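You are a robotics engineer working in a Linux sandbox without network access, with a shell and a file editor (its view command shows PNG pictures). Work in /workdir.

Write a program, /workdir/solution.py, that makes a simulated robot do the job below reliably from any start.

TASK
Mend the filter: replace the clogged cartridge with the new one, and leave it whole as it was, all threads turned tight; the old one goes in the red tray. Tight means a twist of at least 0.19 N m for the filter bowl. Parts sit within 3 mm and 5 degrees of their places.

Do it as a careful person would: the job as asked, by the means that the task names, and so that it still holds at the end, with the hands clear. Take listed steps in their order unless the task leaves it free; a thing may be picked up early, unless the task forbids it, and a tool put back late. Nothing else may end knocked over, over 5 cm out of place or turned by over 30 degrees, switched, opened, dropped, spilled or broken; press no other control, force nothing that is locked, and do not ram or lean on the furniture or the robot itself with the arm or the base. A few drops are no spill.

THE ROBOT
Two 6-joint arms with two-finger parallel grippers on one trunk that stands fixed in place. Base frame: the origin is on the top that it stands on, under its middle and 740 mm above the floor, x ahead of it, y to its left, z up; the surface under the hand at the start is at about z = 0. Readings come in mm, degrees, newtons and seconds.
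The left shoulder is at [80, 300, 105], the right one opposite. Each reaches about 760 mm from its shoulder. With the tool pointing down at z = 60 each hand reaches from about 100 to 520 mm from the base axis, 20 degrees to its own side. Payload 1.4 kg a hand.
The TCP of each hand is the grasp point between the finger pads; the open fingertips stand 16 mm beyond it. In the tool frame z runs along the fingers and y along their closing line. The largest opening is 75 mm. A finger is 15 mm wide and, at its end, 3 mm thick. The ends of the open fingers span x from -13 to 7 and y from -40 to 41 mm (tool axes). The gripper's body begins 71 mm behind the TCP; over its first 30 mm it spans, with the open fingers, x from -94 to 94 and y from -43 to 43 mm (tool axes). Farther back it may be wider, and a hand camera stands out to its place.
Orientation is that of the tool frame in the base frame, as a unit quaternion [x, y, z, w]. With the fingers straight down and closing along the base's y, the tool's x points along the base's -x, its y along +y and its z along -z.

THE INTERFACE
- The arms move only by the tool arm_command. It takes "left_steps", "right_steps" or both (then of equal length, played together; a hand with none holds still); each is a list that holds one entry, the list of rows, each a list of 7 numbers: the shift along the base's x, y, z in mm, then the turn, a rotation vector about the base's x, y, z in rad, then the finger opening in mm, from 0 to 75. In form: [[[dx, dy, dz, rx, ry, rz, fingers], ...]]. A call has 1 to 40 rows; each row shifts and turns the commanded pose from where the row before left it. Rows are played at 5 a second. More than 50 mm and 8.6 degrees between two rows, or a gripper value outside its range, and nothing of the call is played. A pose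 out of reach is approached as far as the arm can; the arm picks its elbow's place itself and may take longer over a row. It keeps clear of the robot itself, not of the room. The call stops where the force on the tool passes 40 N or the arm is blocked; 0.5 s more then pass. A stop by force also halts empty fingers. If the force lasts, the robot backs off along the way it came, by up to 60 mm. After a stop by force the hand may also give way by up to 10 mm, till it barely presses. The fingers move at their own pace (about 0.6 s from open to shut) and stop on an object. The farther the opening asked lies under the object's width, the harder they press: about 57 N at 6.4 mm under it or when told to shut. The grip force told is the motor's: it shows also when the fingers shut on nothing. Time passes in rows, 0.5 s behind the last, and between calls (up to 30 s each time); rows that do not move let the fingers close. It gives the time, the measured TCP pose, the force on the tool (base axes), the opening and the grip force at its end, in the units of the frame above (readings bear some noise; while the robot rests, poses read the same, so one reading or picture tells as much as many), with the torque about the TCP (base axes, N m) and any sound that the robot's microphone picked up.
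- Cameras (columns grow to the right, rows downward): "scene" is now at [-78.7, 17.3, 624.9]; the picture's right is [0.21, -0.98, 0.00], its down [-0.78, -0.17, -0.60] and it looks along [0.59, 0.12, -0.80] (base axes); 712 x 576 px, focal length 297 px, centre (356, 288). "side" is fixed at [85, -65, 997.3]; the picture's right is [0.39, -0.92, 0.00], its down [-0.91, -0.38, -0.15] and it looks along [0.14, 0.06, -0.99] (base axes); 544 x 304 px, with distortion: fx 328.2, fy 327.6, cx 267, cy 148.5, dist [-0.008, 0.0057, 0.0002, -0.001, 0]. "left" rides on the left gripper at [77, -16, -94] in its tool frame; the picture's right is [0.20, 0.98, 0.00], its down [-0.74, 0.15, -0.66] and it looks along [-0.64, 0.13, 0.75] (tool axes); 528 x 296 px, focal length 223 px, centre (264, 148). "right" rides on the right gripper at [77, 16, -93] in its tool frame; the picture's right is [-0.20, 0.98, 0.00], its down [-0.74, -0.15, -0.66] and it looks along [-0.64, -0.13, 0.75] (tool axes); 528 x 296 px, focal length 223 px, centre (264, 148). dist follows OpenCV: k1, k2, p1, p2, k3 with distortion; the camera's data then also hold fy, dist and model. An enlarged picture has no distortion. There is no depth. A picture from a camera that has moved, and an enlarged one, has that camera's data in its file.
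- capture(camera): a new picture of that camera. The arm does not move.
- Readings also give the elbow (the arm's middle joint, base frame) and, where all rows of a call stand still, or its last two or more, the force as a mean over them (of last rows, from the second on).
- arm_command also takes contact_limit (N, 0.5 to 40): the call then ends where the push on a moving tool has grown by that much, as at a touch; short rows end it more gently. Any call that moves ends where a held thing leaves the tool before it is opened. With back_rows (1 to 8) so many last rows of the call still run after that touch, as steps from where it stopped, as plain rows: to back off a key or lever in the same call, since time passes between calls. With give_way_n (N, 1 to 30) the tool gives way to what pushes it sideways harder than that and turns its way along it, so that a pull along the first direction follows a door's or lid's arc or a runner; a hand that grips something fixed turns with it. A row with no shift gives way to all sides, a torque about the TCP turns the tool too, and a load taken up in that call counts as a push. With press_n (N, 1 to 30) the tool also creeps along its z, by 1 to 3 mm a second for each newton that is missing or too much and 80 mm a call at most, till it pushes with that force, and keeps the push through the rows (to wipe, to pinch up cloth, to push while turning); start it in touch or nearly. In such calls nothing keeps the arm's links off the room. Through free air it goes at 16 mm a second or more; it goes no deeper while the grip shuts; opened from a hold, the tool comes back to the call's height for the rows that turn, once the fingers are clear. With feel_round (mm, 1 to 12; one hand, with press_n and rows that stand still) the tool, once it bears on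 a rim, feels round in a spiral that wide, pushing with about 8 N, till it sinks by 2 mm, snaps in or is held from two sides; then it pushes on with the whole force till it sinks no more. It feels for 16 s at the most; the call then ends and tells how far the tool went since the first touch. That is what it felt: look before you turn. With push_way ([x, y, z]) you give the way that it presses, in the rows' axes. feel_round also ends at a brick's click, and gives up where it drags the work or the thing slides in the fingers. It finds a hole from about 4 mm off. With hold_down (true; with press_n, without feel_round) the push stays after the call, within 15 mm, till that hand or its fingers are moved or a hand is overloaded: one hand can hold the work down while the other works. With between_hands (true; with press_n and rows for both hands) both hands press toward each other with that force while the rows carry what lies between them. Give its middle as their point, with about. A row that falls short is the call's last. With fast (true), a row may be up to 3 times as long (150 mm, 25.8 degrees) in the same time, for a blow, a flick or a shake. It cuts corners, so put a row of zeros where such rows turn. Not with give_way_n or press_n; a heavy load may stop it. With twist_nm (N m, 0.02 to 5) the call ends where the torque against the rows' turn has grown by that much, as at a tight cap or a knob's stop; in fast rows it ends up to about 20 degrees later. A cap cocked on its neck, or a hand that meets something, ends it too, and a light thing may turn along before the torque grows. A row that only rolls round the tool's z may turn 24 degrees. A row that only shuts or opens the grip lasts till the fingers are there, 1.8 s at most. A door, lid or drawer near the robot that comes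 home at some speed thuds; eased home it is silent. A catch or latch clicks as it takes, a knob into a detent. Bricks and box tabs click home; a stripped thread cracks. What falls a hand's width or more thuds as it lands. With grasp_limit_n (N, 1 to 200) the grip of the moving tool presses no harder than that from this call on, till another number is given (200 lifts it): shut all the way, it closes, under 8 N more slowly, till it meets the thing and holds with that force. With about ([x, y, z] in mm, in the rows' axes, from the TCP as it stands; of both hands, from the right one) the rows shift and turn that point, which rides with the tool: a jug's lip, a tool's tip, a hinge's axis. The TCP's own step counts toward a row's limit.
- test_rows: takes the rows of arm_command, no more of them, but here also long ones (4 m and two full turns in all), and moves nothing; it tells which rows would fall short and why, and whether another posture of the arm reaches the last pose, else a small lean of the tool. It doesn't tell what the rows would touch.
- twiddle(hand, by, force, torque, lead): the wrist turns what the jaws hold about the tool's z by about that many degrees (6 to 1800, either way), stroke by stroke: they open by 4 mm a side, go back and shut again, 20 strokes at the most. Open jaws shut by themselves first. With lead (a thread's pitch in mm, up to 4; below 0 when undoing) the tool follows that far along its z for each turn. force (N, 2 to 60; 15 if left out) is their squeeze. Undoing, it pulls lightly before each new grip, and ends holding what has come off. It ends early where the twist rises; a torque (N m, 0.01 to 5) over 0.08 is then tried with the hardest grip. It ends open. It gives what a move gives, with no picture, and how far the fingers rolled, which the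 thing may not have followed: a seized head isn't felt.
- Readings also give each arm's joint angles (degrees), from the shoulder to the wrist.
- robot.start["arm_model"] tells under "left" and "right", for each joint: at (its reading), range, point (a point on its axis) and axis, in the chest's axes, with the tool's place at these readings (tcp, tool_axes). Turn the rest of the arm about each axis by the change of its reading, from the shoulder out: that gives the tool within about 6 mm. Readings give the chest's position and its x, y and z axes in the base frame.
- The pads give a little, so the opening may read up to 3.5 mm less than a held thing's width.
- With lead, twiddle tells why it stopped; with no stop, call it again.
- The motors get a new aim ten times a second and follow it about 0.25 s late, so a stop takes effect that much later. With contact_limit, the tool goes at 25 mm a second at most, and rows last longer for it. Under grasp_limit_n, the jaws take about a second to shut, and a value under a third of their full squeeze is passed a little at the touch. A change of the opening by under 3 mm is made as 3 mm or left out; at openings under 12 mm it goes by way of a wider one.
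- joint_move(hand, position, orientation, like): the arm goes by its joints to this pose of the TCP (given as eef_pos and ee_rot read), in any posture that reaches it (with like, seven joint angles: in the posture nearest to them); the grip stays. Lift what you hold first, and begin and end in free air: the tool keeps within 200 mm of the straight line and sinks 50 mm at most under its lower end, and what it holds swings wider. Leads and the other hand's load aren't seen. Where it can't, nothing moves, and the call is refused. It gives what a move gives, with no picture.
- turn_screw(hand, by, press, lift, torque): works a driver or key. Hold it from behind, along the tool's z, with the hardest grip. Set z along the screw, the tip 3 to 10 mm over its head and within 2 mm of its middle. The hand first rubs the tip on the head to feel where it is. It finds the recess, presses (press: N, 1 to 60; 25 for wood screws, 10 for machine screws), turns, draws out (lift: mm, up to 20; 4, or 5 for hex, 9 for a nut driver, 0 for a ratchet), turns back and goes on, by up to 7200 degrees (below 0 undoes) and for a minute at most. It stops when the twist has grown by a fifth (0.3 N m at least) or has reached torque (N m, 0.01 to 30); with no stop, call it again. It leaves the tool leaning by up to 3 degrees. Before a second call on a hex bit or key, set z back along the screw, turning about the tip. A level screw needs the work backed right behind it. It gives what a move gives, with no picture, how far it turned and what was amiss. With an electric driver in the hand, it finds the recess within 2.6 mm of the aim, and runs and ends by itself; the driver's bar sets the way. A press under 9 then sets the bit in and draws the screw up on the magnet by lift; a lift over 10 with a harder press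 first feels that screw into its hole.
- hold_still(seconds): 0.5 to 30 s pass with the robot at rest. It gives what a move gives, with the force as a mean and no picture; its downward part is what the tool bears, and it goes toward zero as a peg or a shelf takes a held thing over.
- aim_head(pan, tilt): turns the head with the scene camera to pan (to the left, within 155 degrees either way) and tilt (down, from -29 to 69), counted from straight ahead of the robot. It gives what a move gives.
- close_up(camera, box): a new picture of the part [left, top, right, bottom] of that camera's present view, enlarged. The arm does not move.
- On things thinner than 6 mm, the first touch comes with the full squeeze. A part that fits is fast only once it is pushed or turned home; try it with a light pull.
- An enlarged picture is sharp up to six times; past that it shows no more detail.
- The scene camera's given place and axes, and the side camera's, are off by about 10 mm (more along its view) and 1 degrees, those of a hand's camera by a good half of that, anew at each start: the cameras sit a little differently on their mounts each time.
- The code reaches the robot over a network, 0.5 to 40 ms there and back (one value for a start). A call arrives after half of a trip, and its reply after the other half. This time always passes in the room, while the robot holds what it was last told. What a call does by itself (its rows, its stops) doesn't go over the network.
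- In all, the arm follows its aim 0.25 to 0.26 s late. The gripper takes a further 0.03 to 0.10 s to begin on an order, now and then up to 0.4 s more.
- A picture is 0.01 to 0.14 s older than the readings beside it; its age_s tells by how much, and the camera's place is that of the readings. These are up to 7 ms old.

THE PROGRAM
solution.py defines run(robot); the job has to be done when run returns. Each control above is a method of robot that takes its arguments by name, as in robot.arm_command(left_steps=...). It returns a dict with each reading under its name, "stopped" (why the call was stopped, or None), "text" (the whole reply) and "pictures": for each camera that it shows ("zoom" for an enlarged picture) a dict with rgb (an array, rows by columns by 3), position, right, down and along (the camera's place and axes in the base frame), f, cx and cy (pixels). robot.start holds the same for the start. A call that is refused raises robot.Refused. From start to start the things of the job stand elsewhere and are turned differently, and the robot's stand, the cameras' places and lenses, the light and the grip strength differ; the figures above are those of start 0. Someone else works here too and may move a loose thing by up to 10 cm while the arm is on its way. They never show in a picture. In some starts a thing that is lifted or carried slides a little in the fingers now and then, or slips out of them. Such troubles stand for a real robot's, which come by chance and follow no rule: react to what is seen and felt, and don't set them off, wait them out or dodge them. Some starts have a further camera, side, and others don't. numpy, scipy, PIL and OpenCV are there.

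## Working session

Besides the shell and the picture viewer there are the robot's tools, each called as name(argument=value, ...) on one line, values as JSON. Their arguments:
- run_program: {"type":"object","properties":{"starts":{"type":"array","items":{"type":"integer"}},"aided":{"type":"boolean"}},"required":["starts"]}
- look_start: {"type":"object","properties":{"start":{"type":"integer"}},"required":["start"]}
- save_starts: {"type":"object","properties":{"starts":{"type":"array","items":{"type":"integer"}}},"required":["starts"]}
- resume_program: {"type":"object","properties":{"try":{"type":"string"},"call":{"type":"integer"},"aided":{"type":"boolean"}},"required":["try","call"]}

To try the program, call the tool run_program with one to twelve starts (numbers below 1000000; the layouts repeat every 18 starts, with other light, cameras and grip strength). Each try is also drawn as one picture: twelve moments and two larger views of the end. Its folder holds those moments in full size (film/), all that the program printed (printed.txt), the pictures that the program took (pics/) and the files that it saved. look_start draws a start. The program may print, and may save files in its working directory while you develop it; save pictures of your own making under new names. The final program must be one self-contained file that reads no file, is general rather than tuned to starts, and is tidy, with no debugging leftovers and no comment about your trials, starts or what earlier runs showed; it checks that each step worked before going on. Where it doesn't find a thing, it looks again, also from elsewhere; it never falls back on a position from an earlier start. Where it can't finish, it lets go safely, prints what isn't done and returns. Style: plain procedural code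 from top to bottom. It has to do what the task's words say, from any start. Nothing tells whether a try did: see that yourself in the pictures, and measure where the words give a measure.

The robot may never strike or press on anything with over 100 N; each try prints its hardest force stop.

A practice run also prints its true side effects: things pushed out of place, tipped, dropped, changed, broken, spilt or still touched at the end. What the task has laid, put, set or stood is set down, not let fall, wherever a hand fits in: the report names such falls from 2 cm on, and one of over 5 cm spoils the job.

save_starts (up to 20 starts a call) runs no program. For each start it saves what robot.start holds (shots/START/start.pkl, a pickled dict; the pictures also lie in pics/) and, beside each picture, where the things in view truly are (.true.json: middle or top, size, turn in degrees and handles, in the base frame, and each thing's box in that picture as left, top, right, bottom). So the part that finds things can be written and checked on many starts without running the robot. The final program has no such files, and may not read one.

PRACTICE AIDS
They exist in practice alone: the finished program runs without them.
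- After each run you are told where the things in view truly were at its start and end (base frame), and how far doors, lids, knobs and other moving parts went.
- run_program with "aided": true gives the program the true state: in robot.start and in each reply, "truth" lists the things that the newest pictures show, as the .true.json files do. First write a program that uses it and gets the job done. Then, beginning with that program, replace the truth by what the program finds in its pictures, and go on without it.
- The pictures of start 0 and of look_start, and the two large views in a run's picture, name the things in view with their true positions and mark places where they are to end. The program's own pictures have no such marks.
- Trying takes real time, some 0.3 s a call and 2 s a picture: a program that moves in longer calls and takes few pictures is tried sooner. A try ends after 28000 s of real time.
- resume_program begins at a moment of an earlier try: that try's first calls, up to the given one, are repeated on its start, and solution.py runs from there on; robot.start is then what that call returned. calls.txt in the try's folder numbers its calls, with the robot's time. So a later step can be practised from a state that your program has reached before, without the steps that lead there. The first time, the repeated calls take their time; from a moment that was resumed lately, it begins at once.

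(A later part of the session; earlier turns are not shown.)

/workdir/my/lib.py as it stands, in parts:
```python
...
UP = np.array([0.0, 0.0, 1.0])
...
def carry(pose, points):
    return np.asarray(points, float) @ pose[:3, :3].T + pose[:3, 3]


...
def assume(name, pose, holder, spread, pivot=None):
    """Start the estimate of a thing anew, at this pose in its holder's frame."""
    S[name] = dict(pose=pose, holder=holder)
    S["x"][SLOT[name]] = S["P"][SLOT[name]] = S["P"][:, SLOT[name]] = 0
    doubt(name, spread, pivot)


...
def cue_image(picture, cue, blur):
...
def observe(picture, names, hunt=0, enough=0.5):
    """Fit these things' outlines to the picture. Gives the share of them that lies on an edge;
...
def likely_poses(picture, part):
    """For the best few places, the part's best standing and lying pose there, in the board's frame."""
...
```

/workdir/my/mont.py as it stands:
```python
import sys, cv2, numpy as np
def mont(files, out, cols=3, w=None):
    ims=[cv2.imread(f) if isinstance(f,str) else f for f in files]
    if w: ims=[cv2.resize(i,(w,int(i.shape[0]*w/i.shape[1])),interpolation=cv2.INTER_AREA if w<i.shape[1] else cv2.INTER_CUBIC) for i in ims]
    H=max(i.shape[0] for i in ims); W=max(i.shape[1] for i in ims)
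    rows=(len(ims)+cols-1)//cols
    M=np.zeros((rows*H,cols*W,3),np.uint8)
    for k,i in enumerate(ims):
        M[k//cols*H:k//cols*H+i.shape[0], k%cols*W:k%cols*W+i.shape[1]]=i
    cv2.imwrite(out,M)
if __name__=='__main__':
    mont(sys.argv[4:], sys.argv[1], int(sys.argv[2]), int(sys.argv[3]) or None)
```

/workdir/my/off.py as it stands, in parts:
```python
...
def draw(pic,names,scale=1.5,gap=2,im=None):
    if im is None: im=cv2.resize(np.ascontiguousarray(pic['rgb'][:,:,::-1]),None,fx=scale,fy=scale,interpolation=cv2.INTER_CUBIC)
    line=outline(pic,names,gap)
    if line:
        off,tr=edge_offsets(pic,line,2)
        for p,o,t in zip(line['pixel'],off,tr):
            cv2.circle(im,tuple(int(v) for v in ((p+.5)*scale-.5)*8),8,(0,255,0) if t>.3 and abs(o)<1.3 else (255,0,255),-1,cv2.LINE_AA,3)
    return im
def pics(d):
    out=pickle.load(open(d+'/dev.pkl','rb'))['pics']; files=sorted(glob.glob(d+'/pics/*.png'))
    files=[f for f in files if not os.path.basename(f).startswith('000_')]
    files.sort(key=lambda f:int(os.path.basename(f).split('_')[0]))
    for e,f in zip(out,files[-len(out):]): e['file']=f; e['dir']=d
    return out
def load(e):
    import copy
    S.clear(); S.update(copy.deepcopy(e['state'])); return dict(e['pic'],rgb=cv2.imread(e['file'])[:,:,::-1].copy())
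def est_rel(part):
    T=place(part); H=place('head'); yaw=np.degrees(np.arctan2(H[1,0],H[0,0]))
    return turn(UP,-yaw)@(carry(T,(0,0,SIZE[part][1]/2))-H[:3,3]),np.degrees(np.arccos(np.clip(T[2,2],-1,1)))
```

View /workdir/runs/032_start7/film.png

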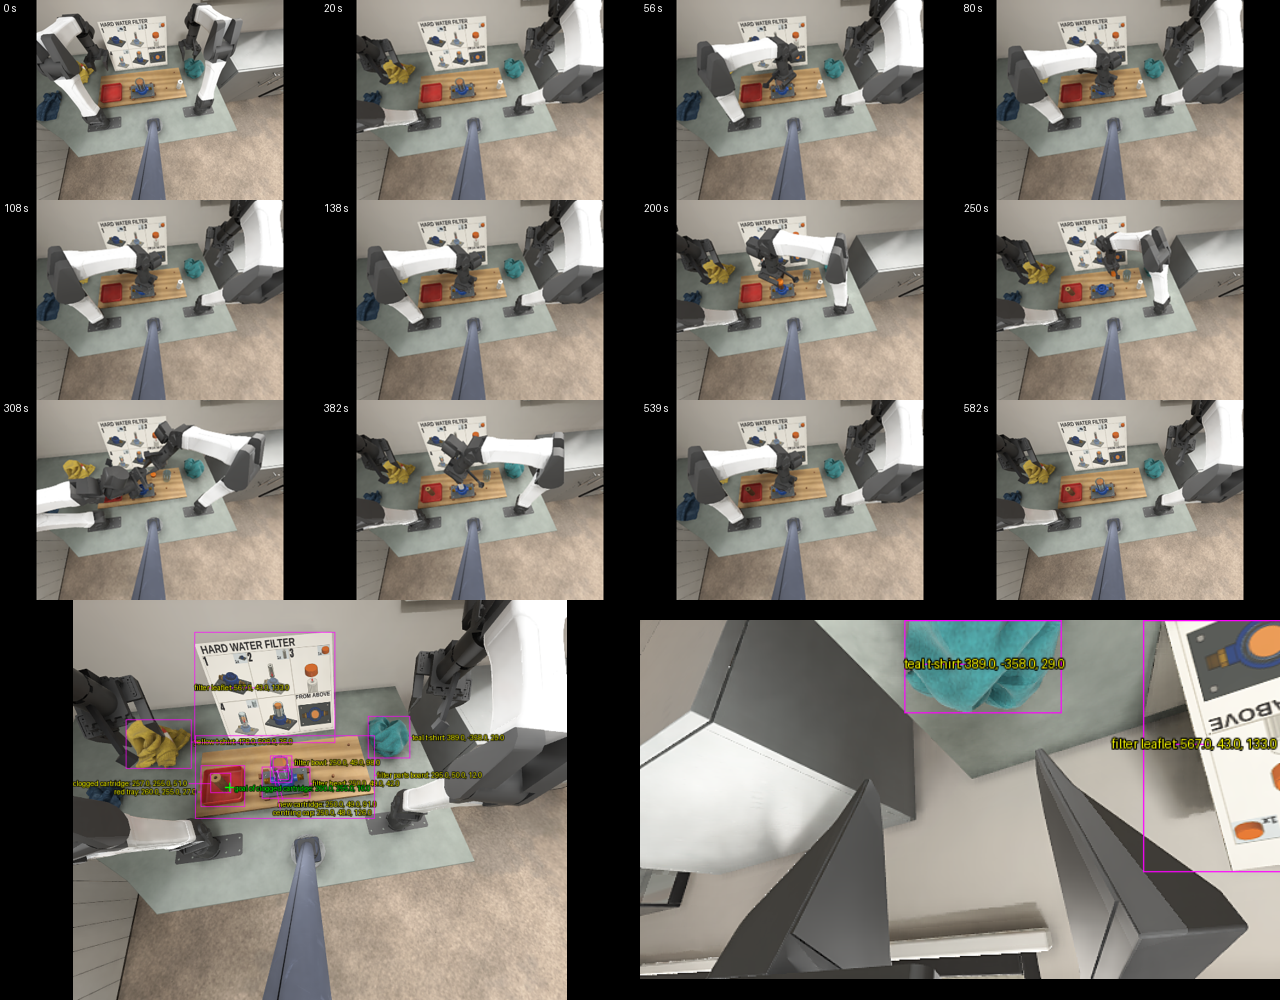

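```bash
cd /workdir; awk '/> fit_part cap/,/> fit_part bowl/' runs/032_start13/log.txt | cut -c1-230 | grep -v "rest"; echo; awk '/> fit_part cap/,/> fit_part bowl/' runs/032_start7/log.txt | cut -c1-230 | grep -v rest
```

```text
[319 397.6]  > fit_part cap 118
[319 397.6]   > pick cap 30
[320 399.2]    set_fingers(1) right at [292.  -54.2 162. ] off [-0.6 -0.5 -1.4] [ 0.   0.  -0.2] F [-0.5, -0.3, 0.9] T [-0.02, -0.02, 0.01] w 66.1 0.0 q [48.  6. 89. 61. 90. -2.]
[322 404.1]    observe 322 right ['head', 'board'] share 0.97 [3.4 0.1 2.5] [ 0.  -0.6 -0. ]
[323 404.1]    observe 323 right ['cap'] share 0.95 [-0.1  0.1  0.1] [ 0.  0. -0.] cap: est [  48.8 -270.6   19.7] tilt 0.1 ERR [ 1.8  0.4 -0.3] true tilt 0
[324 405.1]    reach(1) right at [ 339.1 -322.2   51.8] off [ 1.9 -1.1 -0.5] [-0.   0.1  0.8] F [2.8, 0.9, 1.6] T [-0.03, 0.03, -0.01] w 66.1 0.0 q [ -1.  -0. 120.  48. 107.  58.]
[326 406.8]    reach(2) right at [ 338.5 -322.1   35.6] off [ 1.4 -1.1  0.4] [ 0.  -0.1  0.6] F [0.5, 0.5, -0.3] T [-0.01, -0.01, 0.0] w 66.1 0.1 q [ -1.   1. 123.  44. 107.  58.]
[331 410.5]    reach(5) right at [ 336.3 -321.5   30.2] off [-0.8 -0.4 -1. ] [-0.1  0.2 -0.3] F [0.0, 1.3, -0.7] T [0.01, -0.05, 0.0] w 66.1 0.0 q [ -1.   1. 124.  44. 108.  59.]
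[332 412.0]    set_fingers(1) right at [ 336.6 -321.4   30.5] off [-0.5 -0.4 -0.7] [-0.2  0.1 -0.1] F [0.7, 0.2, 0.0] T [0.02, -0.02, 0.02] w 38.9 49.5 q [ -1.   1. 124.  44. 108.  59.]
[334 413.1]   observe 334 right ['cap'] share 1.00 [0. 0. 0.] [ 0. -0. -0.] cap: est [  47.9 -269.7   47.5] tilt 0.6 ERR [ 1.9  2.3 -0.5] true tilt 0
[334 413.1]   observe 334 right ['cap'] share 1.00 [0. 0. 0.] [ 0. -0. -0.] cap: est [  47.9 -269.7   47.5] tilt 0.6 ERR [ 1.9  2.3 -0.5] true tilt 0
[336 418.6]   observe 336 right ['head', 'board'] share 1.00 [-0.7 -1.7 -2.3] [-0.4  0.4 -0.2]
[337 418.6]   observe 337 right ['cap'] share 0.98 [ 0. -0. -0.] [-0. -0.  0.] cap: est [  0.6  -6.5 146.8] tilt 1.1 ERR [ 0.6 -0.5 -0.2] true tilt 1
[337 418.6]   observe 337 right ['cap'] share 0.98 [ 0. -0. -0.] [-0. -0.  0.] cap: est [  0.4  -6.7 147.1] tilt 1.6 ERR [ 0.4 -0.7  0.1] true tilt 1
[339 422.1]   reach(2) right at [287.5 -60.2 155.7] off [ 0.7 -1.  -0.4] [-0.1 -0.1  0.3] F [0.8, 0.8, 0.1] T [-0.02, 0.02, -0.03] w 38.9 49.6 q [ 48. -13. 115.  35.  91.  -3.]
[343 425.1]   reach(4) right at [286.9 -59.4 151.5] off [ 0.1 -0.2 -0.6] [ 0.1  0.1 -0.1] F [-0.2, -0.7, 0.3] T [0.01, 0.03, 0.0] w 38.9 49.5 q [ 48. -13. 116.  34.  91.  -2.]
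[348 431.6]   observe 348 right ['head', 'board'] share 1.00 [-0.6  0.3 -0.2] [-0.   0.   0.1]
[349 431.6]   observe 349 right ['cap'] share 0.94 [ 0.  0. -0.] [-0.  0.  0.] cap: est [ -0.2   0.  151.2] tilt 8.3 ERR [ 0.8 -1.  -0.8] true tilt 9
[349 431.6]   observe 349 right ['cap'] share 0.95 [-0.  -0.   0.1] [ 0. -0.  0.] cap: est [ -0.4  -0.2 151.4] tilt 8.8 ERR [ 0.6 -1.2 -0.6] true tilt 9
[350 435.1]   reach(1) right at [285.2 -61.5 155.3] off [-0.2 -0.7  0.4] [ 0.   0.1 -0.1] F [0.3, 0.9, -0.6] T [-0.01, -0.01, 0.0] w 38.9 49.4 q [ 48. -21. 126.  22.  91.  -2.]
[352 436.5]   reach(2) right at [285.1 -61.3 150.9] off [-0.4 -0.6  0. ] [-0.  -0.1 -0.1] F [-0.9, -0.3, 0.4] T [0.04, 0.02, -0.01] w 38.9 49.1 q [ 48. -21. 127.  21.  91.  -3.]
[360 445.8]   reach(5) right at [291.9 -55.1 140.8] off [1.6 0.6 1.2] [ 0.3 -0.2  0. ] F [0.5, 0.2, 0.8] T [0.06, -0.07, 0.02] w 38.9 49.6 q [ 47.  -3. 105.  45.  90.  -3.]
[362 447.7]   press(1) right at [288.7 -56.7 138.1] off [-1.5 -1.   1.3] [-0.   0.4 -0. ] F [0.8, 0.8, 5.9] T [0.0, -0.02, -0.02] w 38.9 49.1 q [ 48.  -3. 105.  45.  90.  -3.]
[363 449.0]   press(1) right at [288.3 -57.3 137. ] off [-1.9 -1.6  0.2] [-0.1  0.5  0. ] F [0.9, 1.1, 7.5] T [-0.01, 0.03, 0.0] w 38.9 49.6 q [ 48.  -3. 106.  45.  90.  -3.]
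[364 450.4]   press(1) right at [286.6 -58.4 134.2] off [-3.7 -2.6 -2.7] [-0.5  1.2  0.1] F [-0.1, 0.5, 12.8] T [0.02, 0.0, -0.02] w 38.9 48.9 q [ 48.  -3. 106.  46.  90.  -3.]
[365 451.7]   press(1) right at [284.7 -58.1 133.2] off [-5.5 -2.4 -3.6] [-0.6  1.5  0.3] F [-0.5, -0.9, 15.9] T [0.15, -0.02, 0.01] w 38.9 49.0 q [ 48.  -3. 106.  46.  90.  -3.]
[366 453.0]   press(1) right at [284.2 -59.2 127.9] off [-6.  -3.5 -8.9] [-1.3  2.7  0.2] F [0.5, 1.3, 19.5] T [0.16, -0.07, -0.02] w 38.9 49.3 q [ 47.  -2. 106.  46.  89.  -3.]
[367 454.4]   press(1) right at [281.9 -58.8 126.6] off [ -8.3  -3.1 -10.3] [-1.5  2.8  0.4] F [2.5, 2.6, 26.6] T [0.06, -0.04, 0.05] w 38.9 49.6 q [ 48.  -2. 106.  46.  89.  -2.]
[368 458.9]   press(1) right at [288.2 -57.  135.8] off [-2.  -1.3 -1. ] [-0.2  1.  -0.2] F [-0.7, -0.8, 2.0] T [0.05, -0.02, -0.05] w 38.9 49.3 q [ 47.  -2. 106.  46.  90.  -2.]
[369 460.0]   set_fingers(1) right at [282.  -63.4 128.5] off [-8.2 -7.7 -8.4] [-1.9  2.4 -0.2] F [0.1, 0.0, 0.1] T [0.0, -0.03, 0.0] w 65.8 0.0 q [ 48.  -2. 107.  47.  90.  -2.]
[371 461.2]   observe 371 right ['head', 'board'] share 1.00 [-0.2  0.4  0.2] [-0.  -0.   0.2]
[372 461.2]   observe 372 right ['cap'] share 0.98 [ 0.3  0.4 -0.2] [-0.  0.  0.] cap: est [ -0.   -0.7 125.3] tilt 0.1 ERR [ 2.   0.3 -0.7] true tilt 0
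[372 461.2]   observe 372 right ['cap'] share 0.97 [ 0.3  0.5 -0.1] [-0.  0.  0.] cap: est [ -0.1  -0.7 125.4] tilt 0.1 ERR [ 1.9  0.3 -0.6] true tilt 0
[372 461.2]   observe 372 right ['cap'] share 0.11 [0. 0. 0.] [0. 0. 0.] cap: est [  0.2  -0.1 135. ] tilt 0.1 ERR [2.2 0.9 9. ] true tilt 0
[372 461.2]  > fit_part bowl 66

[275 350.2]  > fit_part cap 118
[275 350.2]   > pick cap 30
[277 354.9]    set_fingers(1) right at [ 281.7 -360.9  239.9] off [-1.4 -1.3 -0.3] [ 0.   0.1 -0.1] F [0.6, 0.4, 0.2] T [0.01, 0.01, -0.03] w 66.0 0.0 q [-17. -15.  91.  79.  87.  -2.]
[279 358.3]    observe 279 right ['head', 'board'] share 0.98 [-1. -0. -1.] [-0.3  0.2  0.4]
[280 358.3]    observe 280 right ['cap'] share 1.00 [-1.1  0.6  1. ] [0.1 0.  0.1] cap: est [124.1 -91.   19.5] tilt 0.4 ERR [-0.9 -1.  -0.5] true tilt 0
[282 359.9]    reach(2) right at [367.9 -39.   52.8] off [1.1 0.4 0.5] [-0.1 -0.3  0. ] F [-0.2, -0.1, -0.8] T [0.0, -0.01, 0.06] w 66.0 0.0 q [39. 28. 85. 54. 92. 18.]
[283 360.8]    reach(1) right at [366.7 -39.9  35.8] off [-0.1 -0.4  0.6] [-0.1 -0.3 -0.1] F [0.6, 0.3, 0.2] T [0.01, 0.05, 0.03] w 66.0 0.0 q [39. 28. 88. 50. 92. 19.]
[284 361.5]    reach(1) right at [366.7 -39.8  31.5] off [-0.  -0.4  0.3] [-0.1 -0.3 -0.1] F [1.6, 0.8, 1.8] T [0.0, 0.0, 0.02] w 66.0 0.0 q [39. 29. 89. 49. 92. 19.]
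[285 363.2]    set_fingers(1) right at [366.6 -39.8  31.5] off [-0.1 -0.4  0.2] [ 0.  -0.  -0.2] F [-0.5, 0.3, 1.1] T [0.04, -0.01, 0.0] w 38.9 54.6 q [39. 29. 89. 49. 92. 19.]
[287 364.1]   observe 287 right ['cap'] share 0.98 [-0. -0.  0.] [-0. -0.  0.] cap: est [121.8 -92.2  41.2] tilt 0.7 ERR [-1.2 -0.2  0.2] true tilt 1
[287 364.1]   observe 287 right ['cap'] share 0.98 [-0. -0.  0.] [-0. -0.  0.] cap: est [121.6 -92.2  41.4] tilt 0.5 ERR [-1.4 -0.2  0.4] true tilt 1
[289 367.4]   observe 289 right ['head', 'board'] share 0.99 [-0.3 -2.6 -2.1] [-0.6  0.4 -0.3]
[290 367.4]   observe 290 right ['cap'] share 1.00 [ 0.  0. -0.] [-0. -0.  0.] cap: est [  2.7  -2.9 149. ] tilt 1.7 ERR [ 0.7 -0.9 -1. ] true tilt 2
[290 367.4]   observe 290 right ['cap'] share 1.00 [ 0.  0. -0.] [ 0. -0.  0.] cap: est [  2.5  -3.1 149.3] tilt 2.2 ERR [ 0.5 -1.1 -0.7] true tilt 2
[292 371.3]   reach(2) right at [240.   43.2 157.9] off [ 0.4 -0.2  0.2] [-0.1 -0.1  0. ] F [1.7, 2.0, 1.9] T [0.02, -0.03, -0.01] w 38.9 53.9 q [61.  4. 96. 45. 88. -1.]
[293 372.1]   reach(1) right at [240.1  43.4 154. ] off [0.4 0.1 0.3] [ 0.1 -0.1  0.1] F [-0.1, 1.8, 0.5] T [0.0, 0.03, 0.02] w 38.9 53.8 q [61.  4. 97. 43. 88. -1.]
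[298 379.4]   observe 298 right ['head', 'board'] share 0.99 [ 0.2  0.  -0.1] [-0.  -0.   0.1]
[299 379.4]   observe 299 right ['cap'] share 0.93 [-0.  0. -0.] [-0.  0. -0.] cap: est [  0.6   0.8 152.7] tilt 1.0 ERR [ 0.6 -0.2 -0.3] true tilt 1
[299 379.4]   observe 299 right ['cap'] share 0.92 [-0.  0.  0.] [ 0. -0. -0.] cap: est [  0.4   0.6 152.9] tilt 1.5 ERR [ 0.4 -0.4 -0.1] true tilt 1
[300 382.5]   reach(1) right at [239.5  43.1 157.3] off [ 0.   0.1 -0.1] [0.  0.1 0.2] F [0.7, 0.3, 0.8] T [-0.02, -0.01, 0.05] w 38.9 54.7 q [61.  2. 99. 42. 87. -1.]
[301 383.2]   reach(1) right at [239.3  42.9 153.6] off [-0.1 -0.1  0.1] [-0.1  0.1  0.1] F [0.6, 1.1, 0.3] T [-0.02, 0.01, 0.01] w 38.9 53.9 q [ 61.   2. 100.  41.  88.  -1.]
[309 393.0]   reach(5) right at [243.   50.4 141.5] off [-0.   0.6  0.1] [ 0.1 -0.  -0. ] F [1.4, 1.2, 0.6] T [0.07, -0.05, -0.01] w 38.9 54.1 q [61. 23. 71. 69. 88. -1.]
[311 394.6]   press(1) right at [243.2  48.6 140.2] off [ 0.1 -1.3  1.7] [-0.  -0.1 -0. ] F [0.5, 0.7, 5.2] T [0.13, 0.0, -0.01] w 38.9 54.0 q [61. 23. 72. 69. 88. -1.]
[312 395.5]   press(1) right at [242.6  47.  138.9] off [-0.5 -2.9  0.4] [-0.4  0.1 -0.1] F [0.5, 0.6, 8.3] T [0.01, -0.04, 0.02] w 38.9 54.1 q [61. 23. 72. 69. 88. -1.]
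[313 396.7]   press(1) right at [242.4  46.5 136.5] off [-0.7 -3.4 -2. ] [-0.7  0.2  0. ] F [0.0, 0.7, 12.0] T [0.03, -0.01, 0.03] w 38.9 54.1 q [61. 23. 72. 69. 88. -1.]
[314 397.8]   press(1) right at [242.2  45.7 135.9] off [-0.9 -4.1 -2.6] [-1.2  0.4 -0. ] F [-0.8, -2.0, 15.7] T [0.13, -0.11, -0.03] w 38.9 54.2 q [61. 23. 72. 69. 88. -1.]
[315 398.9]   press(1) right at [241.3  45.4 134.6] off [-1.8 -4.5 -4. ] [-1.5  0.6  0.1] F [-0.2, 0.8, 21.2] T [0.15, -0.08, 0.06] w 38.9 53.5 q [61. 24. 72. 70. 88. -1.]
[316 400.0]   press(1) right at [241.   44.1 132.6] off [-2.1 -5.8 -6. ] [-2.2  0.8  0.2] F [-0.3, 0.0, 23.8] T [0.18, -0.07, -0.01] w 38.9 54.1 q [61. 24. 72. 70. 88. -1.]
[317 403.2]   press(1) right at [243.3  46.6 137.9] off [ 0.2 -3.2 -0.7] [-0.6  0.2 -0.1] F [0.9, 1.9, 3.5] T [0.01, 0.01, 0.0] w 38.9 54.1 q [61. 23. 72. 69. 88. -1.]
[318 404.3]   set_fingers(1) right at [242.1  43.4 137.2] off [-0.9 -6.4 -1.4] [-1.4  0.7 -0.2] F [0.6, 0.3, 1.2] T [0.02, -0.03, 0.02] w 65.9 0.0 q [61. 23. 72. 70. 88. -1.]
[320 405.4]   observe 320 right ['head', 'board'] share 0.99 [-0.3  0.3  0.1] [-0.  -0.   0.1]
[321 405.4]   observe 321 right ['cap'] share 0.97 [-0.1  0.4 -0.1] [-0. -0.  0.] cap: est [  0.4  -1.1 124.7] tilt 0.2 ERR [ 1.4 -0.1 -1.3] true tilt 0
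[321 405.4]   observe 321 right ['cap'] share 0.97 [-0.   0.4  0. ] [-0. -0. -0.] cap: est [  0.4  -1.2 124.9] tilt 0.2 ERR [ 1.4 -0.2 -1.1] true tilt 0
[321 405.4]   observe 321 right ['cap'] share 0.97 [-0.   0.4  0.1] [-0. -0. -0.] cap: est [  0.3  -1.2 125.1] tilt 0.2 ERR [ 1.3 -0.2 -0.9] true tilt 0
[321 405.4]  > fit_part bowl 66
```

```bash
cd /workdir; awk -F'[[ ]' '$2>=181 && $2<=207' runs/032_start7/log.txt | cut -c1-220; echo;  awk -F'[[ ]' '$2>=222 && $2<=246' runs/032_start8/log.txt | cut -c1-220; echo; awk -F'[[ ]' '$2>=23 && $2<=46' runs/032_start13/log.txt | cut -c1-200
```

```text
[181 255.5]     observe 181 right ['cap'] share 1.00 [-1.5  0.1  1.4] [0.  0.1 0.1] cap: est [124.4 -91.2  19.8] tilt 0.1 ERR [-0.6 -1.2 -0.2] true tilt 0
[181 255.5]  > fit_part new 56
[181 255.5]   > pick new 30
[181 255.5]    > rest left
[182 256.9]    set_fingers(1) right at [363.5 -40.3  55.7] off [-1.  -1.6 -7.5] [-0.5  0.4  0.1] F [-0.2, -0.4, 0.2] T [0.01, -0.01, -0.05] w 57.9 0.0 q [39. 29. 83. 57. 92. 18.]
[184 259.6]    observe 184 right ['head', 'board'] share 0.96 [ 1.2  2.3 -2.7] [-0.  -0.1  0.6]
[185 259.6]    observe 185 right ['new'] share 0.95 [-0.1 -0.1  0.4] [-0.   0.1 -0. ] new: est [  -3.9 -257.4   47. ] tilt 0.6 ERR [ 0.1 -1.4 -0. ] true tilt 0
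[186 260.6]    reach(1) right at [ 238.8 -207.5  108.2] off [ 0.6 -0.9  1.5] [-0.2 -0.1  0.3] F [0.6, -1.2, 0.8] T [0.01, 0.01, 0.04] w 57.9 0.1 q [ 26. -18. 122.  62.  88.  -2.]
[187 261.7]    reach(1) right at [ 239.1 -207.5   77.2] off [ 0.9 -0.8  1.4] [-0.1 -0.1  0.3] F [0.0, 1.2, 0.1] T [-0.01, 0.03, 0.02] w 57.9 0.1 q [ 26. -17. 129.  55.  88.  -2.]
[189 263.2]    reach(2) right at [ 238.8 -206.5   71.8] off [0.6 0.1 0. ] [-0.2 -0.   0.3] F [0.3, -0.5, -0.5] T [-0.02, 0.02, -0.01] w 57.9 0.0 q [ 26. -17. 129.  54.  88.  -2.]
[190 265.5]    set_fingers(1) right at [ 237.7 -206.7   70.7] off [-0.5 -0.  -1. ] [ 0.1  0.  -0.2] F [-0.1, -0.5, 0.7] T [0.0, 0.0, 0.03] w 30.6 20.8 q [ 26. -17. 130.  53.  88.  -2.]
[192 266.6]   observe 192 right ['new'] share 0.87 [ 0. -0. -0.] [-0.  0.  0.] new: est [  -4.7 -258.1   73.6] tilt 0.3 ERR [ 0.3 -1.1 -1.4] true tilt 0
[192 266.6]   observe 192 right ['new'] share 0.87 [ 0. -0. -0.] [-0.  0.  0.] new: est [  -4.7 -258.1   73.6] tilt 0.3 ERR [ 0.3 -1.1 -1.4] true tilt 0
[192 266.6]   > rest left
[193 266.6]   STOPPED stopped in row 6 (right hand): the held thing left the tool; the commanded pose is now the measured one
[193 266.6]   TEXT ['stopped in row 6 (right hand): the held thing left the tool; the commanded pose is now the measured one']
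[193 269.2]   TROUBLE stopped in row 6 (right hand): the held thing left the tool; the commanded pose is now the measured one
[193 269.2]  > take_stock
[194 270.5]   set_fingers(1) right at [ 256.8 -147.2  182.8] off [ 0.3 -0.4 -0.1] [ 0.   0.  -0.1] F [0.0, 0.6, 0.2] T [-0.03, 0.01, 0.01] w 74.5 0.0 q [ 36. -18. 107.  64.  88.  -1.]
[195 271.6]   > rest left
[195 271.6]   > rest right
[197 274.0]   observe 197 scene ['head', 'board'] share 0.99 [-0.   0.9  0. ] [-0. -0. -0.]
[197 274.0]   > search tray
[197 274.0]    > rest left
[197 274.0]    > rest right
[197 274.0]    > find_tray scene
[198 274.0]     observe 198 scene ['tray'] share 1.00 [-0.  -0.1 -0. ] [ 0. -0.  0.]
[199 274.0]   observe 199 scene ['bowl'] share 0.76 [-0.   0.2  0. ] [-0. -0. -0.] bowl: est [  75.2 -183.1   52.1] tilt 0.3 ERR [-0.8 -1.1 -0.9] true tilt 0
[200 274.0]   observe 200 scene ['cap'] share 0.99 [-0.   0.1  0. ] [-0. -0. -0.] cap: est [124.5 -90.9  19.7] tilt 0.3 ERR [-0.5 -0.9 -0.3] true tilt 0
[201 274.0]   observe 201 scene ['old'] share 1.00 [-0.1  0.2 -0.1] [-0. -0. -0.] old: est [  6.6 205.3  51. ] tilt 179.9 ERR [-0.4 -0.7  0. ] true tilt 180
[202 274.0]   observe 202 scene ['new'] share 0.00 [0. 0. 0.] [0. 0. 0.] new: est [-855.1    1.4   36.1] tilt 0.1 ERR [-796.1  252.4    8.1] true tilt 91
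[202 274.0]   > search new
[202 274.0]    > rest left
[202 274.0]    > rest right
[203 274.0]    observe 203 scene ['new'] share 0.14 [0. 0. 0.] [0. 0. 0.] new: est [ 0.1  0.  91. ] tilt 0.1 ERR [ 59.1 251.   63. ] true tilt 91
[203 274.0]    observe 203 scene ['new'] share 0.12 [0. 0. 0.] [0. 0. 0.] new: est [ 0.1  0.1 95.5] tilt 0.1 ERR [ 59.1 251.1  67.5] true tilt 91
[203 274.0]    observe 203 scene ['new'] share 0.12 [0. 0. 0.] [0. 0. 0.] new: est [  0.1   0.1 100. ] tilt 0.1 ERR [ 59.1 251.1  72. ] true tilt 91
[205 274.0]    observe 205 scene ['new'] share 0.04 [0. 0. 0.] [0. 0. 0.] new: est [ -40.5 -249.8   47. ] tilt 0.0 ERR [18.5  1.2 19. ] true tilt 91
[205 274.0]    observe 205 scene ['new'] share 0.98 [-0.  -0.4 -0.2] [ 0. -0.  0.] new: est [ -61.  -251.9   28.1] tilt 89.4 ERR [-2.  -0.9  0.1] true tilt 91
[205 274.0]  > remove_bowl
[205 274.0]  > fit_part new 56
[205 274.0]   > stand_up new
[205 274.0]    > pick new 50
[205 274.0]     > rest left
[206 277.3]     set_fingers(1) right at [ 282.6 -358.9  238.9] off [ 0.3  0.5 -1. ] [-0.3  0.1 -0. ] F [0.2, -0.1, -0.1] T [0.0, -0.03, 0.01] w 57.5 0.0 q [-16. -16.  91.  79.  88.  -1.]

[222 290.9]    reach(2) right at [ 290.9 -289.    51.8] off [-0.1  0.1 -0.8] [-0.2  0.2 -0.4] F [1.3, -0.9, 1.2] T [0.02, -0.03, -0.03] w 65.5 0.1 q [  2.  -6. 127.  48.  88.  -5.]
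[223 291.8]    reach(1) right at [ 290.9 -289.3   35.9] off [-0.2 -0.2  0.3] [-0.2 -0.1 -0.4] F [-1.5, 0.3, 0.1] T [0.03, 0.01, -0.03] w 65.5 0.0 q [  2.  -6. 130.  44.  88.  -5.]
[224 292.6]    reach(1) right at [ 291.3 -289.1   31.6] off [ 0.3 -0.   0.1] [-0.3 -0.1 -0.3] F [1.9, 0.1, 0.3] T [0.0, -0.03, 0.04] w 65.5 0.0 q [  2.  -5. 130.  43.  88.  -5.]
[225 293.7]    set_fingers(1) right at [ 291.3 -290.    31.8] off [ 0.3 -0.9  0.3] [-0.2 -0.1 -0.4] F [0.3, -0.3, 1.4] T [-0.05, 0.0, 0.0] w 38.9 52.1 q [  2.  -5. 130.  43.  88.  -5.]
[227 294.8]   observe 227 right ['cap'] share 0.87 [ 0.  -0.  -0.1] [-0.  0.  0.] cap: est [  47.7 -240.5   45. ] tilt 0.3 ERR [ 1.7  0.5 -1. ] true tilt 1
[227 294.8]   observe 227 right ['cap'] share 0.86 [-0.  -0.   0.1] [-0. -0.  0.] cap: est [  47.9 -240.6   44.8] tilt 0.3 ERR [ 1.9  0.4 -1.2] true tilt 1
[227 294.8]   > rest left
[228 294.8]   STOPPED stopped in row 4 (right hand): the held thing left the tool; the commanded pose is now the measured one
[228 294.8]   TEXT ['stopped in row 4 (right hand): the held thing left the tool; the commanded pose is now the measured one']
[228 296.6]   TROUBLE stopped in row 4 (right hand): the held thing left the tool; the commanded pose is now the measured one
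[228 296.6]  > take_stock
[229 298.1]   set_fingers(1) right at [ 293.3 -290.   132. ] off [-0.  -0.3 -0. ] [ 0.  -0.  -0.1] F [0.1, -0.2, 0.8] T [0.0, 0.01, -0.05] w 74.9 0.1 q [  2. -25. 124.  50.  88.  -5.]
[230 300.1]   > rest left
[230 300.1]   > rest right
[232 301.2]   observe 232 scene ['head', 'board'] share 0.98 [ 0.1 -0.4  0.6] [0. 0. 0.]
[232 301.2]   > search tray
[232 301.2]    > rest left
[232 301.2]    > rest right
[232 301.2]    > find_tray scene
[233 301.2]     observe 233 scene ['tray'] share 0.98 [-0. -0. -0.] [ 0. -0.  0.]
[234 301.2]   observe 234 scene ['bowl'] share 0.65 [-0.   0.4  0.1] [-0.  0. -0.] bowl: est [  94.4 -149.1   51.9] tilt 0.4 ERR [ 0.4 -0.1 -1.1] true tilt 0
[235 301.2]   observe 235 scene ['cap'] share 0.00 [0. 0. 0.] [0. 0. 0.] cap: est [-855.9   -0.2    8.8] tilt 0.1 ERR [-910.9  240.8  -11.2] true tilt 0
[235 301.2]   > search cap
[235 301.2]    > rest left
[235 301.2]    > rest right
[236 301.2]    observe 236 scene ['cap'] share 0.01 [0. 0. 0.] [0. 0. 0.] cap: est [  0.1   0.  126. ] tilt 0.1 ERR [-54.9 241.  106. ] true tilt 0
[236 301.2]    observe 236 scene ['cap'] share 0.00 [0. 0. 0.] [0. 0. 0.] cap: est [  0.1   0.  130.5] tilt 0.1 ERR [-54.9 241.  110.5] true tilt 0
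[236 301.2]    observe 236 scene ['cap'] share 0.00 [0. 0. 0.] [0. 0. 0.] cap: est [  0.1   0.  135. ] tilt 0.1 ERR [-54.9 241.  115. ] true tilt 0
[238 301.2]    observe 238 scene ['cap'] share 0.60 [ 0.  0. -0.] [-0. -0. -0.] cap: est [  54.6 -240.8   20. ] tilt 0.1 ERR [-0.4  0.2  0. ] true tilt 0
[238 301.2]    observe 238 scene ['cap'] share 0.33 [0. 0. 0.] [0. 0. 0.] cap: est [  39.2 -229.6   32. ] tilt 90.0 ERR [-15.8  11.4  12. ] true tilt 0
[239 301.2]   observe 239 scene ['old'] share 0.96 [-0.1  0.4 -0.2] [-0. -0. -0.] old: est [  6.7 207.4  51.4] tilt 179.8 ERR [-1.3  0.4  0.4] true tilt 180
[240 301.2]   observe 240 scene ['new'] share 0.80 [ 0.1 -0.2  0.1] [0. 0. 0.] new: est [-0.6  0.4 91.6] tilt 0.8 ERR [-0.6 -0.6  0.6] true tilt 0
[240 301.2]   observe 240 scene ['new'] share 0.80 [ 0.2 -0.2  0.2] [0. 0. 0.] new: est [-0.8  0.4 92. ] tilt 0.9 ERR [-0.8 -0.6  1. ] true tilt 0
[240 301.2]   observe 240 scene ['new'] share 0.83 [ 0.3 -0.3  0.2] [0. 0. 0.] new: est [-1.   0.4 92.5] tilt 1.0 ERR [-1.  -0.6  1.5] true tilt 0
[240 301.2]  > remove_bowl
[240 301.2]  > fit_part cap 118
[240 301.2]   > pick cap 30
[240 301.2]    > rest left
[241 304.4]    set_fingers(1) right at [ 282.4 -359.4  239.2] off [ 0.2  0.3 -0.9] [-0.   0.1 -0.2] F [-0.4, -0.6, 0.3] T [0.0, 0.0, -0.02] w 65.9 0.0 q [-16. -15.  92.  77.  87.  -5.]
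[243 306.3]    observe 243 right ['head', 'board'] share 1.00 [ 0.2 -0.2  0.3] [ 0.1 -0.  -0.1]
[244 306.3]    observe 244 right ['cap'] share 0.81 [-0.5  0.3  0.5] [0.  0.1 0. ] cap: est [  55.5 -240.5   19.8] tilt 0.1 ERR [ 0.5  0.5 -0.2] true tilt 0
[245 307.2]    reach(1) right at [ 298.5 -290.3   54.4] off [ 0.2 -0.1  1.6] [-0.  -0.  -0.3] F [0.5, 0.1, 0.9] T [0.01, 0.04, 0.01] w 65.9 0.0 q [  2.  -5. 125.  48.  88.  -5.]

[23 31.3]    observe 23 right ['head', 'board'] share 0.95 [0.1 0.3 0.2] [-0.1 -0.2  0.3]
[23 31.3]   > search tray
[23 31.3]    > rest left
[23 31.3]    > rest right
[24 34.3]    > find_tray scene
[25 34.3]     observe 25 scene ['tray'] share 0.97 [-0.  -0.1 -0. ] [ 0. -0.  0.]
[25 34.3]   > search new
[25 34.3]    > rest left
[25 34.3]    > rest right
[27 34.3]    observe 27 scene ['new'] share 0.10 [0. 0. 0.] [0. 0. 0.] new: est [-130.7 -154.7   35. ] tilt 0.0 ERR [19.3 -4.7 19. ] true tilt 90
[27 34.3]    observe 27 scene ['new'] share 0.42 [0. 0. 0.] [0. 0. 0.] new: est [-140.7 -149.7   16. ] tilt 90.0 ERR [9.3 0.3 0. ] true tilt 90
[28 34.3]    observe 28 scene ['new'] share 0.07 [0. 0. 0.] [0. 0. 0.] new: est [-65.9 115.4  47. ] tilt 0.0 ERR [ 84.1 265.4  31. ] true tilt 90
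[28 34.3]    observe 28 scene ['new'] share 0.30 [0. 0. 0.] [0. 0. 0.] new: est [-75.9 135.3  28. ] tilt 90.0 ERR [ 74.1 285.3  12. ] true tilt 90
[29 34.3]    observe 29 scene ['new'] share 0.09 [0. 0. 0.] [0. 0. 0.] new: est [ 189.2 -124.5   35. ] tilt 0.0 ERR [339.2  25.5  19. ] true tilt 90
[29 34.3]    observe 29 scene ['new'] share 0.27 [0. 0. 0.] [0. 0. 0.] new: est [ 229.2 -124.5   16. ] tilt 90.0 ERR [379.2  25.5   0. ] true tilt 90
[30 34.3]    observe 30 scene ['new'] share 0.08 [0. 0. 0.] [0. 0. 0.] new: est [-210.7 -289.7   35. ] tilt 0.0 ERR [ -60.7 -139.7   19. ] true tilt 90
[30 34.3]    observe 30 scene ['new'] share 0.30 [0. 0. 0.] [0. 0. 0.] new: est [-190.7 -304.7   16. ] tilt 90.0 ERR [ -40.7 -154.7    0. ] true tilt 90
[30 34.3]    > rest right
[32 38.8]    observe 32 left ['head', 'board'] share 0.92 [-1.3 -1.8 -3. ] [ 0.5  0.2 -0.4]
[34 38.8]    observe 34 left ['new'] share 0.11 [0. 0. 0.] [0. 0. 0.] new: est [-125.8 -164.5   35. ] tilt 0.0 ERR [ 24.2 -14.5  19. ] true tilt 90
[34 38.8]    observe 34 left ['new'] share 0.46 [0. 0. 0.] [0. 0. 0.] new: est [-130.8 -159.5   16. ] tilt 90.0 ERR [19.2 -9.5 -0. ] true tilt 90
[35 38.8]    observe 35 left ['new'] share 0.00 [0. 0. 0.] [0. 0. 0.] new: est [-176.   220.4   35. ] tilt 0.0 ERR [-26.  370.4  19. ] true tilt 90
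[35 38.8]    observe 35 left ['new'] share 0.00 [0. 0. 0.] [0. 0. 0.] new: est [-171.   210.4   16. ] tilt 90.0 ERR [-21.  360.4  -0. ] true tilt 90
[36 38.8]    observe 36 left ['new'] share 0.15 [0. 0. 0.] [0. 0. 0.] new: est [-20.9 120.5  47. ] tilt 0.0 ERR [129.1 270.5  31. ] true tilt 90
[36 38.8]    observe 36 left ['new'] share 0.11 [0. 0. 0.] [0. 0. 0.] new: est [-20.9 100.5  28. ] tilt 90.0 ERR [129.1 250.5  12. ] true tilt 90
[37 38.8]    observe 37 left ['new'] share 0.18 [0. 0. 0.] [0. 0. 0.] new: est [ 199.2 -104.3   35. ] tilt 0.0 ERR [349.2  45.7  19. ] true tilt 90
[37 38.8]    observe 37 left ['new'] share 0.25 [0. 0. 0.] [0. 0. 0.] new: est [ 229.2 -134.3   16. ] tilt 90.0 ERR [379.2  15.7  -0. ] true tilt 90
[37 38.8]    > rest left
[40 45.5]    observe 40 right ['head', 'board'] share 0.96 [-1.4 -0.2 -3.6] [-0.1  0.3  0.4]
[42 45.5]    observe 42 right ['new'] share 0.14 [0. 0. 0.] [0. 0. 0.] new: est [103.9 325.4  35. ] tilt 0.0 ERR [253.9 475.4  19. ] true tilt 90
[42 45.5]    observe 42 right ['new'] share 0.34 [0. 0. 0.] [0. 0. 0.] new: est [143.9 325.5  16. ] tilt 90.0 ERR [293.9 475.5  -0. ] true tilt 90
[43 45.5]    observe 43 right ['new'] share 0.13 [0. 0. 0.] [0. 0. 0.] new: est [109.  245.4  47. ] tilt 0.0 ERR [259.  395.4  31. ] true tilt 90
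[43 45.5]    observe 43 right ['new'] share 0.15 [0. 0. 0.] [0. 0. 0.] new: est [123.9 285.5  28. ] tilt 90.0 ERR [273.9 435.5  12. ] true tilt 90
[44 45.5]    observe 44 right ['new'] share 0.17 [0. 0. 0.] [0. 0. 0.] new: est [ 199.2 -129.5   35. ] tilt 0.0 ERR [349.2  20.5  19. ] true tilt 90
[44 45.5]    observe 44 right ['new'] share 0.29 [0. 0. 0.] [0. 0. 0.] new: est [ 229.2 -114.5   16. ] tilt 90.0 ERR [379.2  35.5  -0. ] true tilt 90
[45 45.5]    observe 45 right ['new'] share 0.08 [0. 0. 0.] [0. 0. 0.] new: est [218.9 280.5  35. ] tilt 0.0 ERR [368.9 430.5  19. ] true tilt 90
[45 45.5]    observe 45 right ['new'] share 0.16 [0. 0. 0.] [0. 0. 0.] new: est [188.9 310.5  16. ] tilt 90.0 ERR [338.9 460.5  -0. ] true tilt 90
[45 45.5]    TROUBLE the new cartridge was not found
[45 45.5]   TROUBLE the new cartridge was not found
[45 45.5]  > survey
[45 45.5]   > find_filter
[46 45.5]    observe 46 scene ['head', 'board'] share 0.96 [-12.9   4.9  -0.6] [-0.1  0.2 -0.4]
```

```bash
cd /workdir/my; cat v.py off.py; python3 v.py 032_start13 2 26 27 33 34 41 71
```

```text
from off import *
d=sorted(glob.glob(f'/workdir/runs/{sys.argv[1]}*'))[0]; E={e['n']:e for e in pics(d)}; ims=[]
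for a in sys.argv[3:]:
    n,*names=a.split(':'); p=load(E[int(n)]); names=[k for k in names if k]
    im=draw(p,names,600/p['rgb'].shape[1]) if names else cv2.resize(p['rgb'][:,:,::-1],None,fx=600/p['rgb'].shape[1],fy=600/p['rgb'].shape[1],interpolation=cv2.INTER_AREA)
    if im.shape[0]>400: im=im[(im.shape[0]-400)//2:][:400].copy()
    cv2.putText(im,n,(5,20),0,.6,(0,0,255),2); ims.append(im)
mont(ims,'/workdir/my/m.png',int(sys.argv[2]))
import sys,pickle,glob,json,time,os
sys.path.insert(0,'/workdir/my')
exec(open('/workdir/my/lib.py').read())
from mont import mont
np.set_printoptions(precision=1,suppress=True,linewidth=200)
def draw(pic,names,scale=1.5,gap=2,im=None):
    if im is None: im=cv2.resize(np.ascontiguousarray(pic['rgb'][:,:,::-1]),None,fx=scale,fy=scale,interpolation=cv2.INTER_CUBIC)
    line=outline(pic,names,gap)
    if line:
        off,tr=edge_offsets(pic,line,2)
        for p,o,t in zip(line['pixel'],off,tr):
            cv2.circle(im,tuple(int(v) for v in ((p+.5)*scale-.5)*8),8,(0,255,0) if t>.3 and abs(o)<1.3 else (255,0,255),-1,cv2.LINE_AA,3)
    return im
def pics(d):
    out=pickle.load(open(d+'/dev.pkl','rb'))['pics']; files=sorted(glob.glob(d+'/pics/*.png'))
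    files=[f for f in files if not os.path.basename(f).startswith('000_')]
    files.sort(key=lambda f:int(os.path.basename(f).split('_')[0]))
    for e,f in zip(out,files[-len(out):]): e['file']=f; e['dir']=d
    return out
def load(e):
    import copy
    S.clear(); S.update(copy.deepcopy(e['state'])); return dict(e['pic'],rgb=cv2.imread(e['file'])[:,:,::-1].copy())
def est_rel(part):
    T=place(part); H=place('head'); yaw=np.degrees(np.arctan2(H[1,0],H[0,0]))
    return turn(UP,-yaw)@(carry(T,(0,0,SIZE[part][1]/2))-H[:3,3]),np.degrees(np.arccos(np.clip(T[2,2],-1,1)))
```

View /workdir/my/m.png

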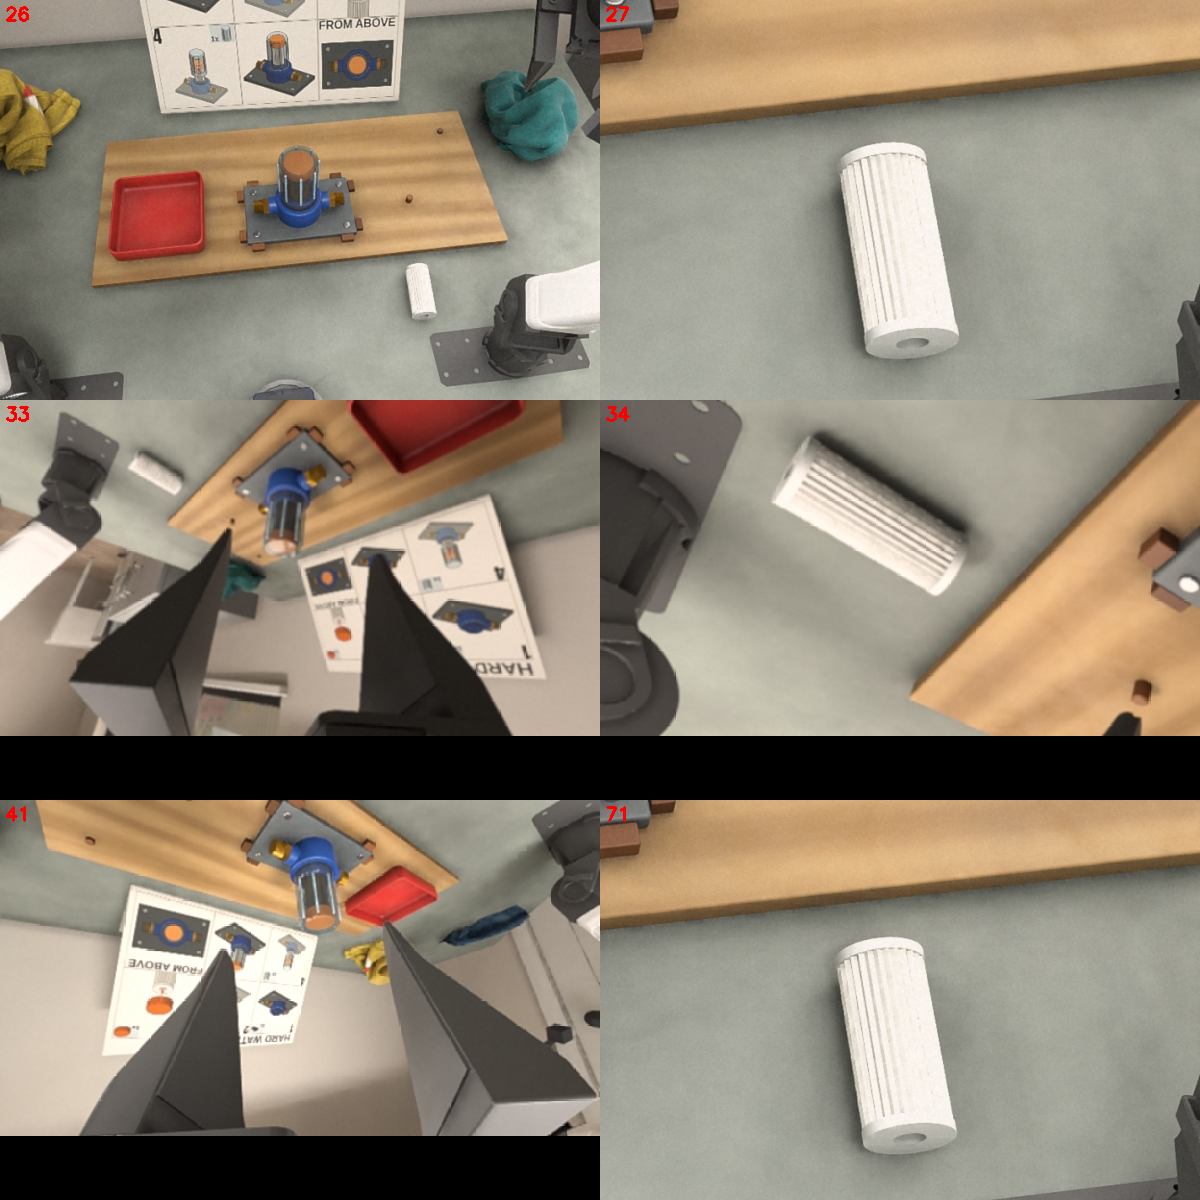

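```bash
cd /workdir/my; cat > t50.py <<'E'
from off import *
d='/workdir/runs/032_start13'; E={e['n']:e for e in pics(d)}; ims=[]
for n,m in((27,26),(34,33)):
    p0=load(E[m]); poses=next(likely_poses(p0,'new')); p=load(E[n])
    c=cue_image(p,'white',0.7); print(np.percentile(c,[5,25,50,75,95,99]).round(3))
    ims.append(cv2.cvtColor(np.clip((c-0.5)*700,0,255).astype(np.uint8),cv2.COLOR_GRAY2BGR))
    pose=poses[1]; middle=carry(poses[0],35*UP)
    assume('new',pose,'board',[6,6,.5,.7,.7,6],middle); ims.append(draw(p,['new'],1))
    print(observe(p,['new'],36,0.0),est_rel('new')); ims.append(draw(p,['new'],1))
    print(p['rgb'].reshape(-1,3)[np.argsort(p['rgb'].sum(2).ravel())[-3000:]].mean(0), np.median(p['rgb'].reshape(-1,3),0))
ims=[cv2.resize(i,None,fx=560/i.shape[1],fy=560/i.shape[1]) for i in ims]
mont(ims,'m.png',3)
E
python3 t50.py
```

```text
[0.6 0.6 0.7 0.7 0.8 0.8]
0.4246575342465753 (array([-136.3, -151.2,   16.1]), np.float64(89.98201344338445))
[252.8 246.5 240.5] [164. 162. 142.]
[0.5 0.6 0.7 0.7 0.7 0.8]
0.45985401459854014 (array([-132. , -151.9,   16. ]), np.float64(89.79523927440431))
[254.3 244.  231.9] [171. 162. 132.]
```

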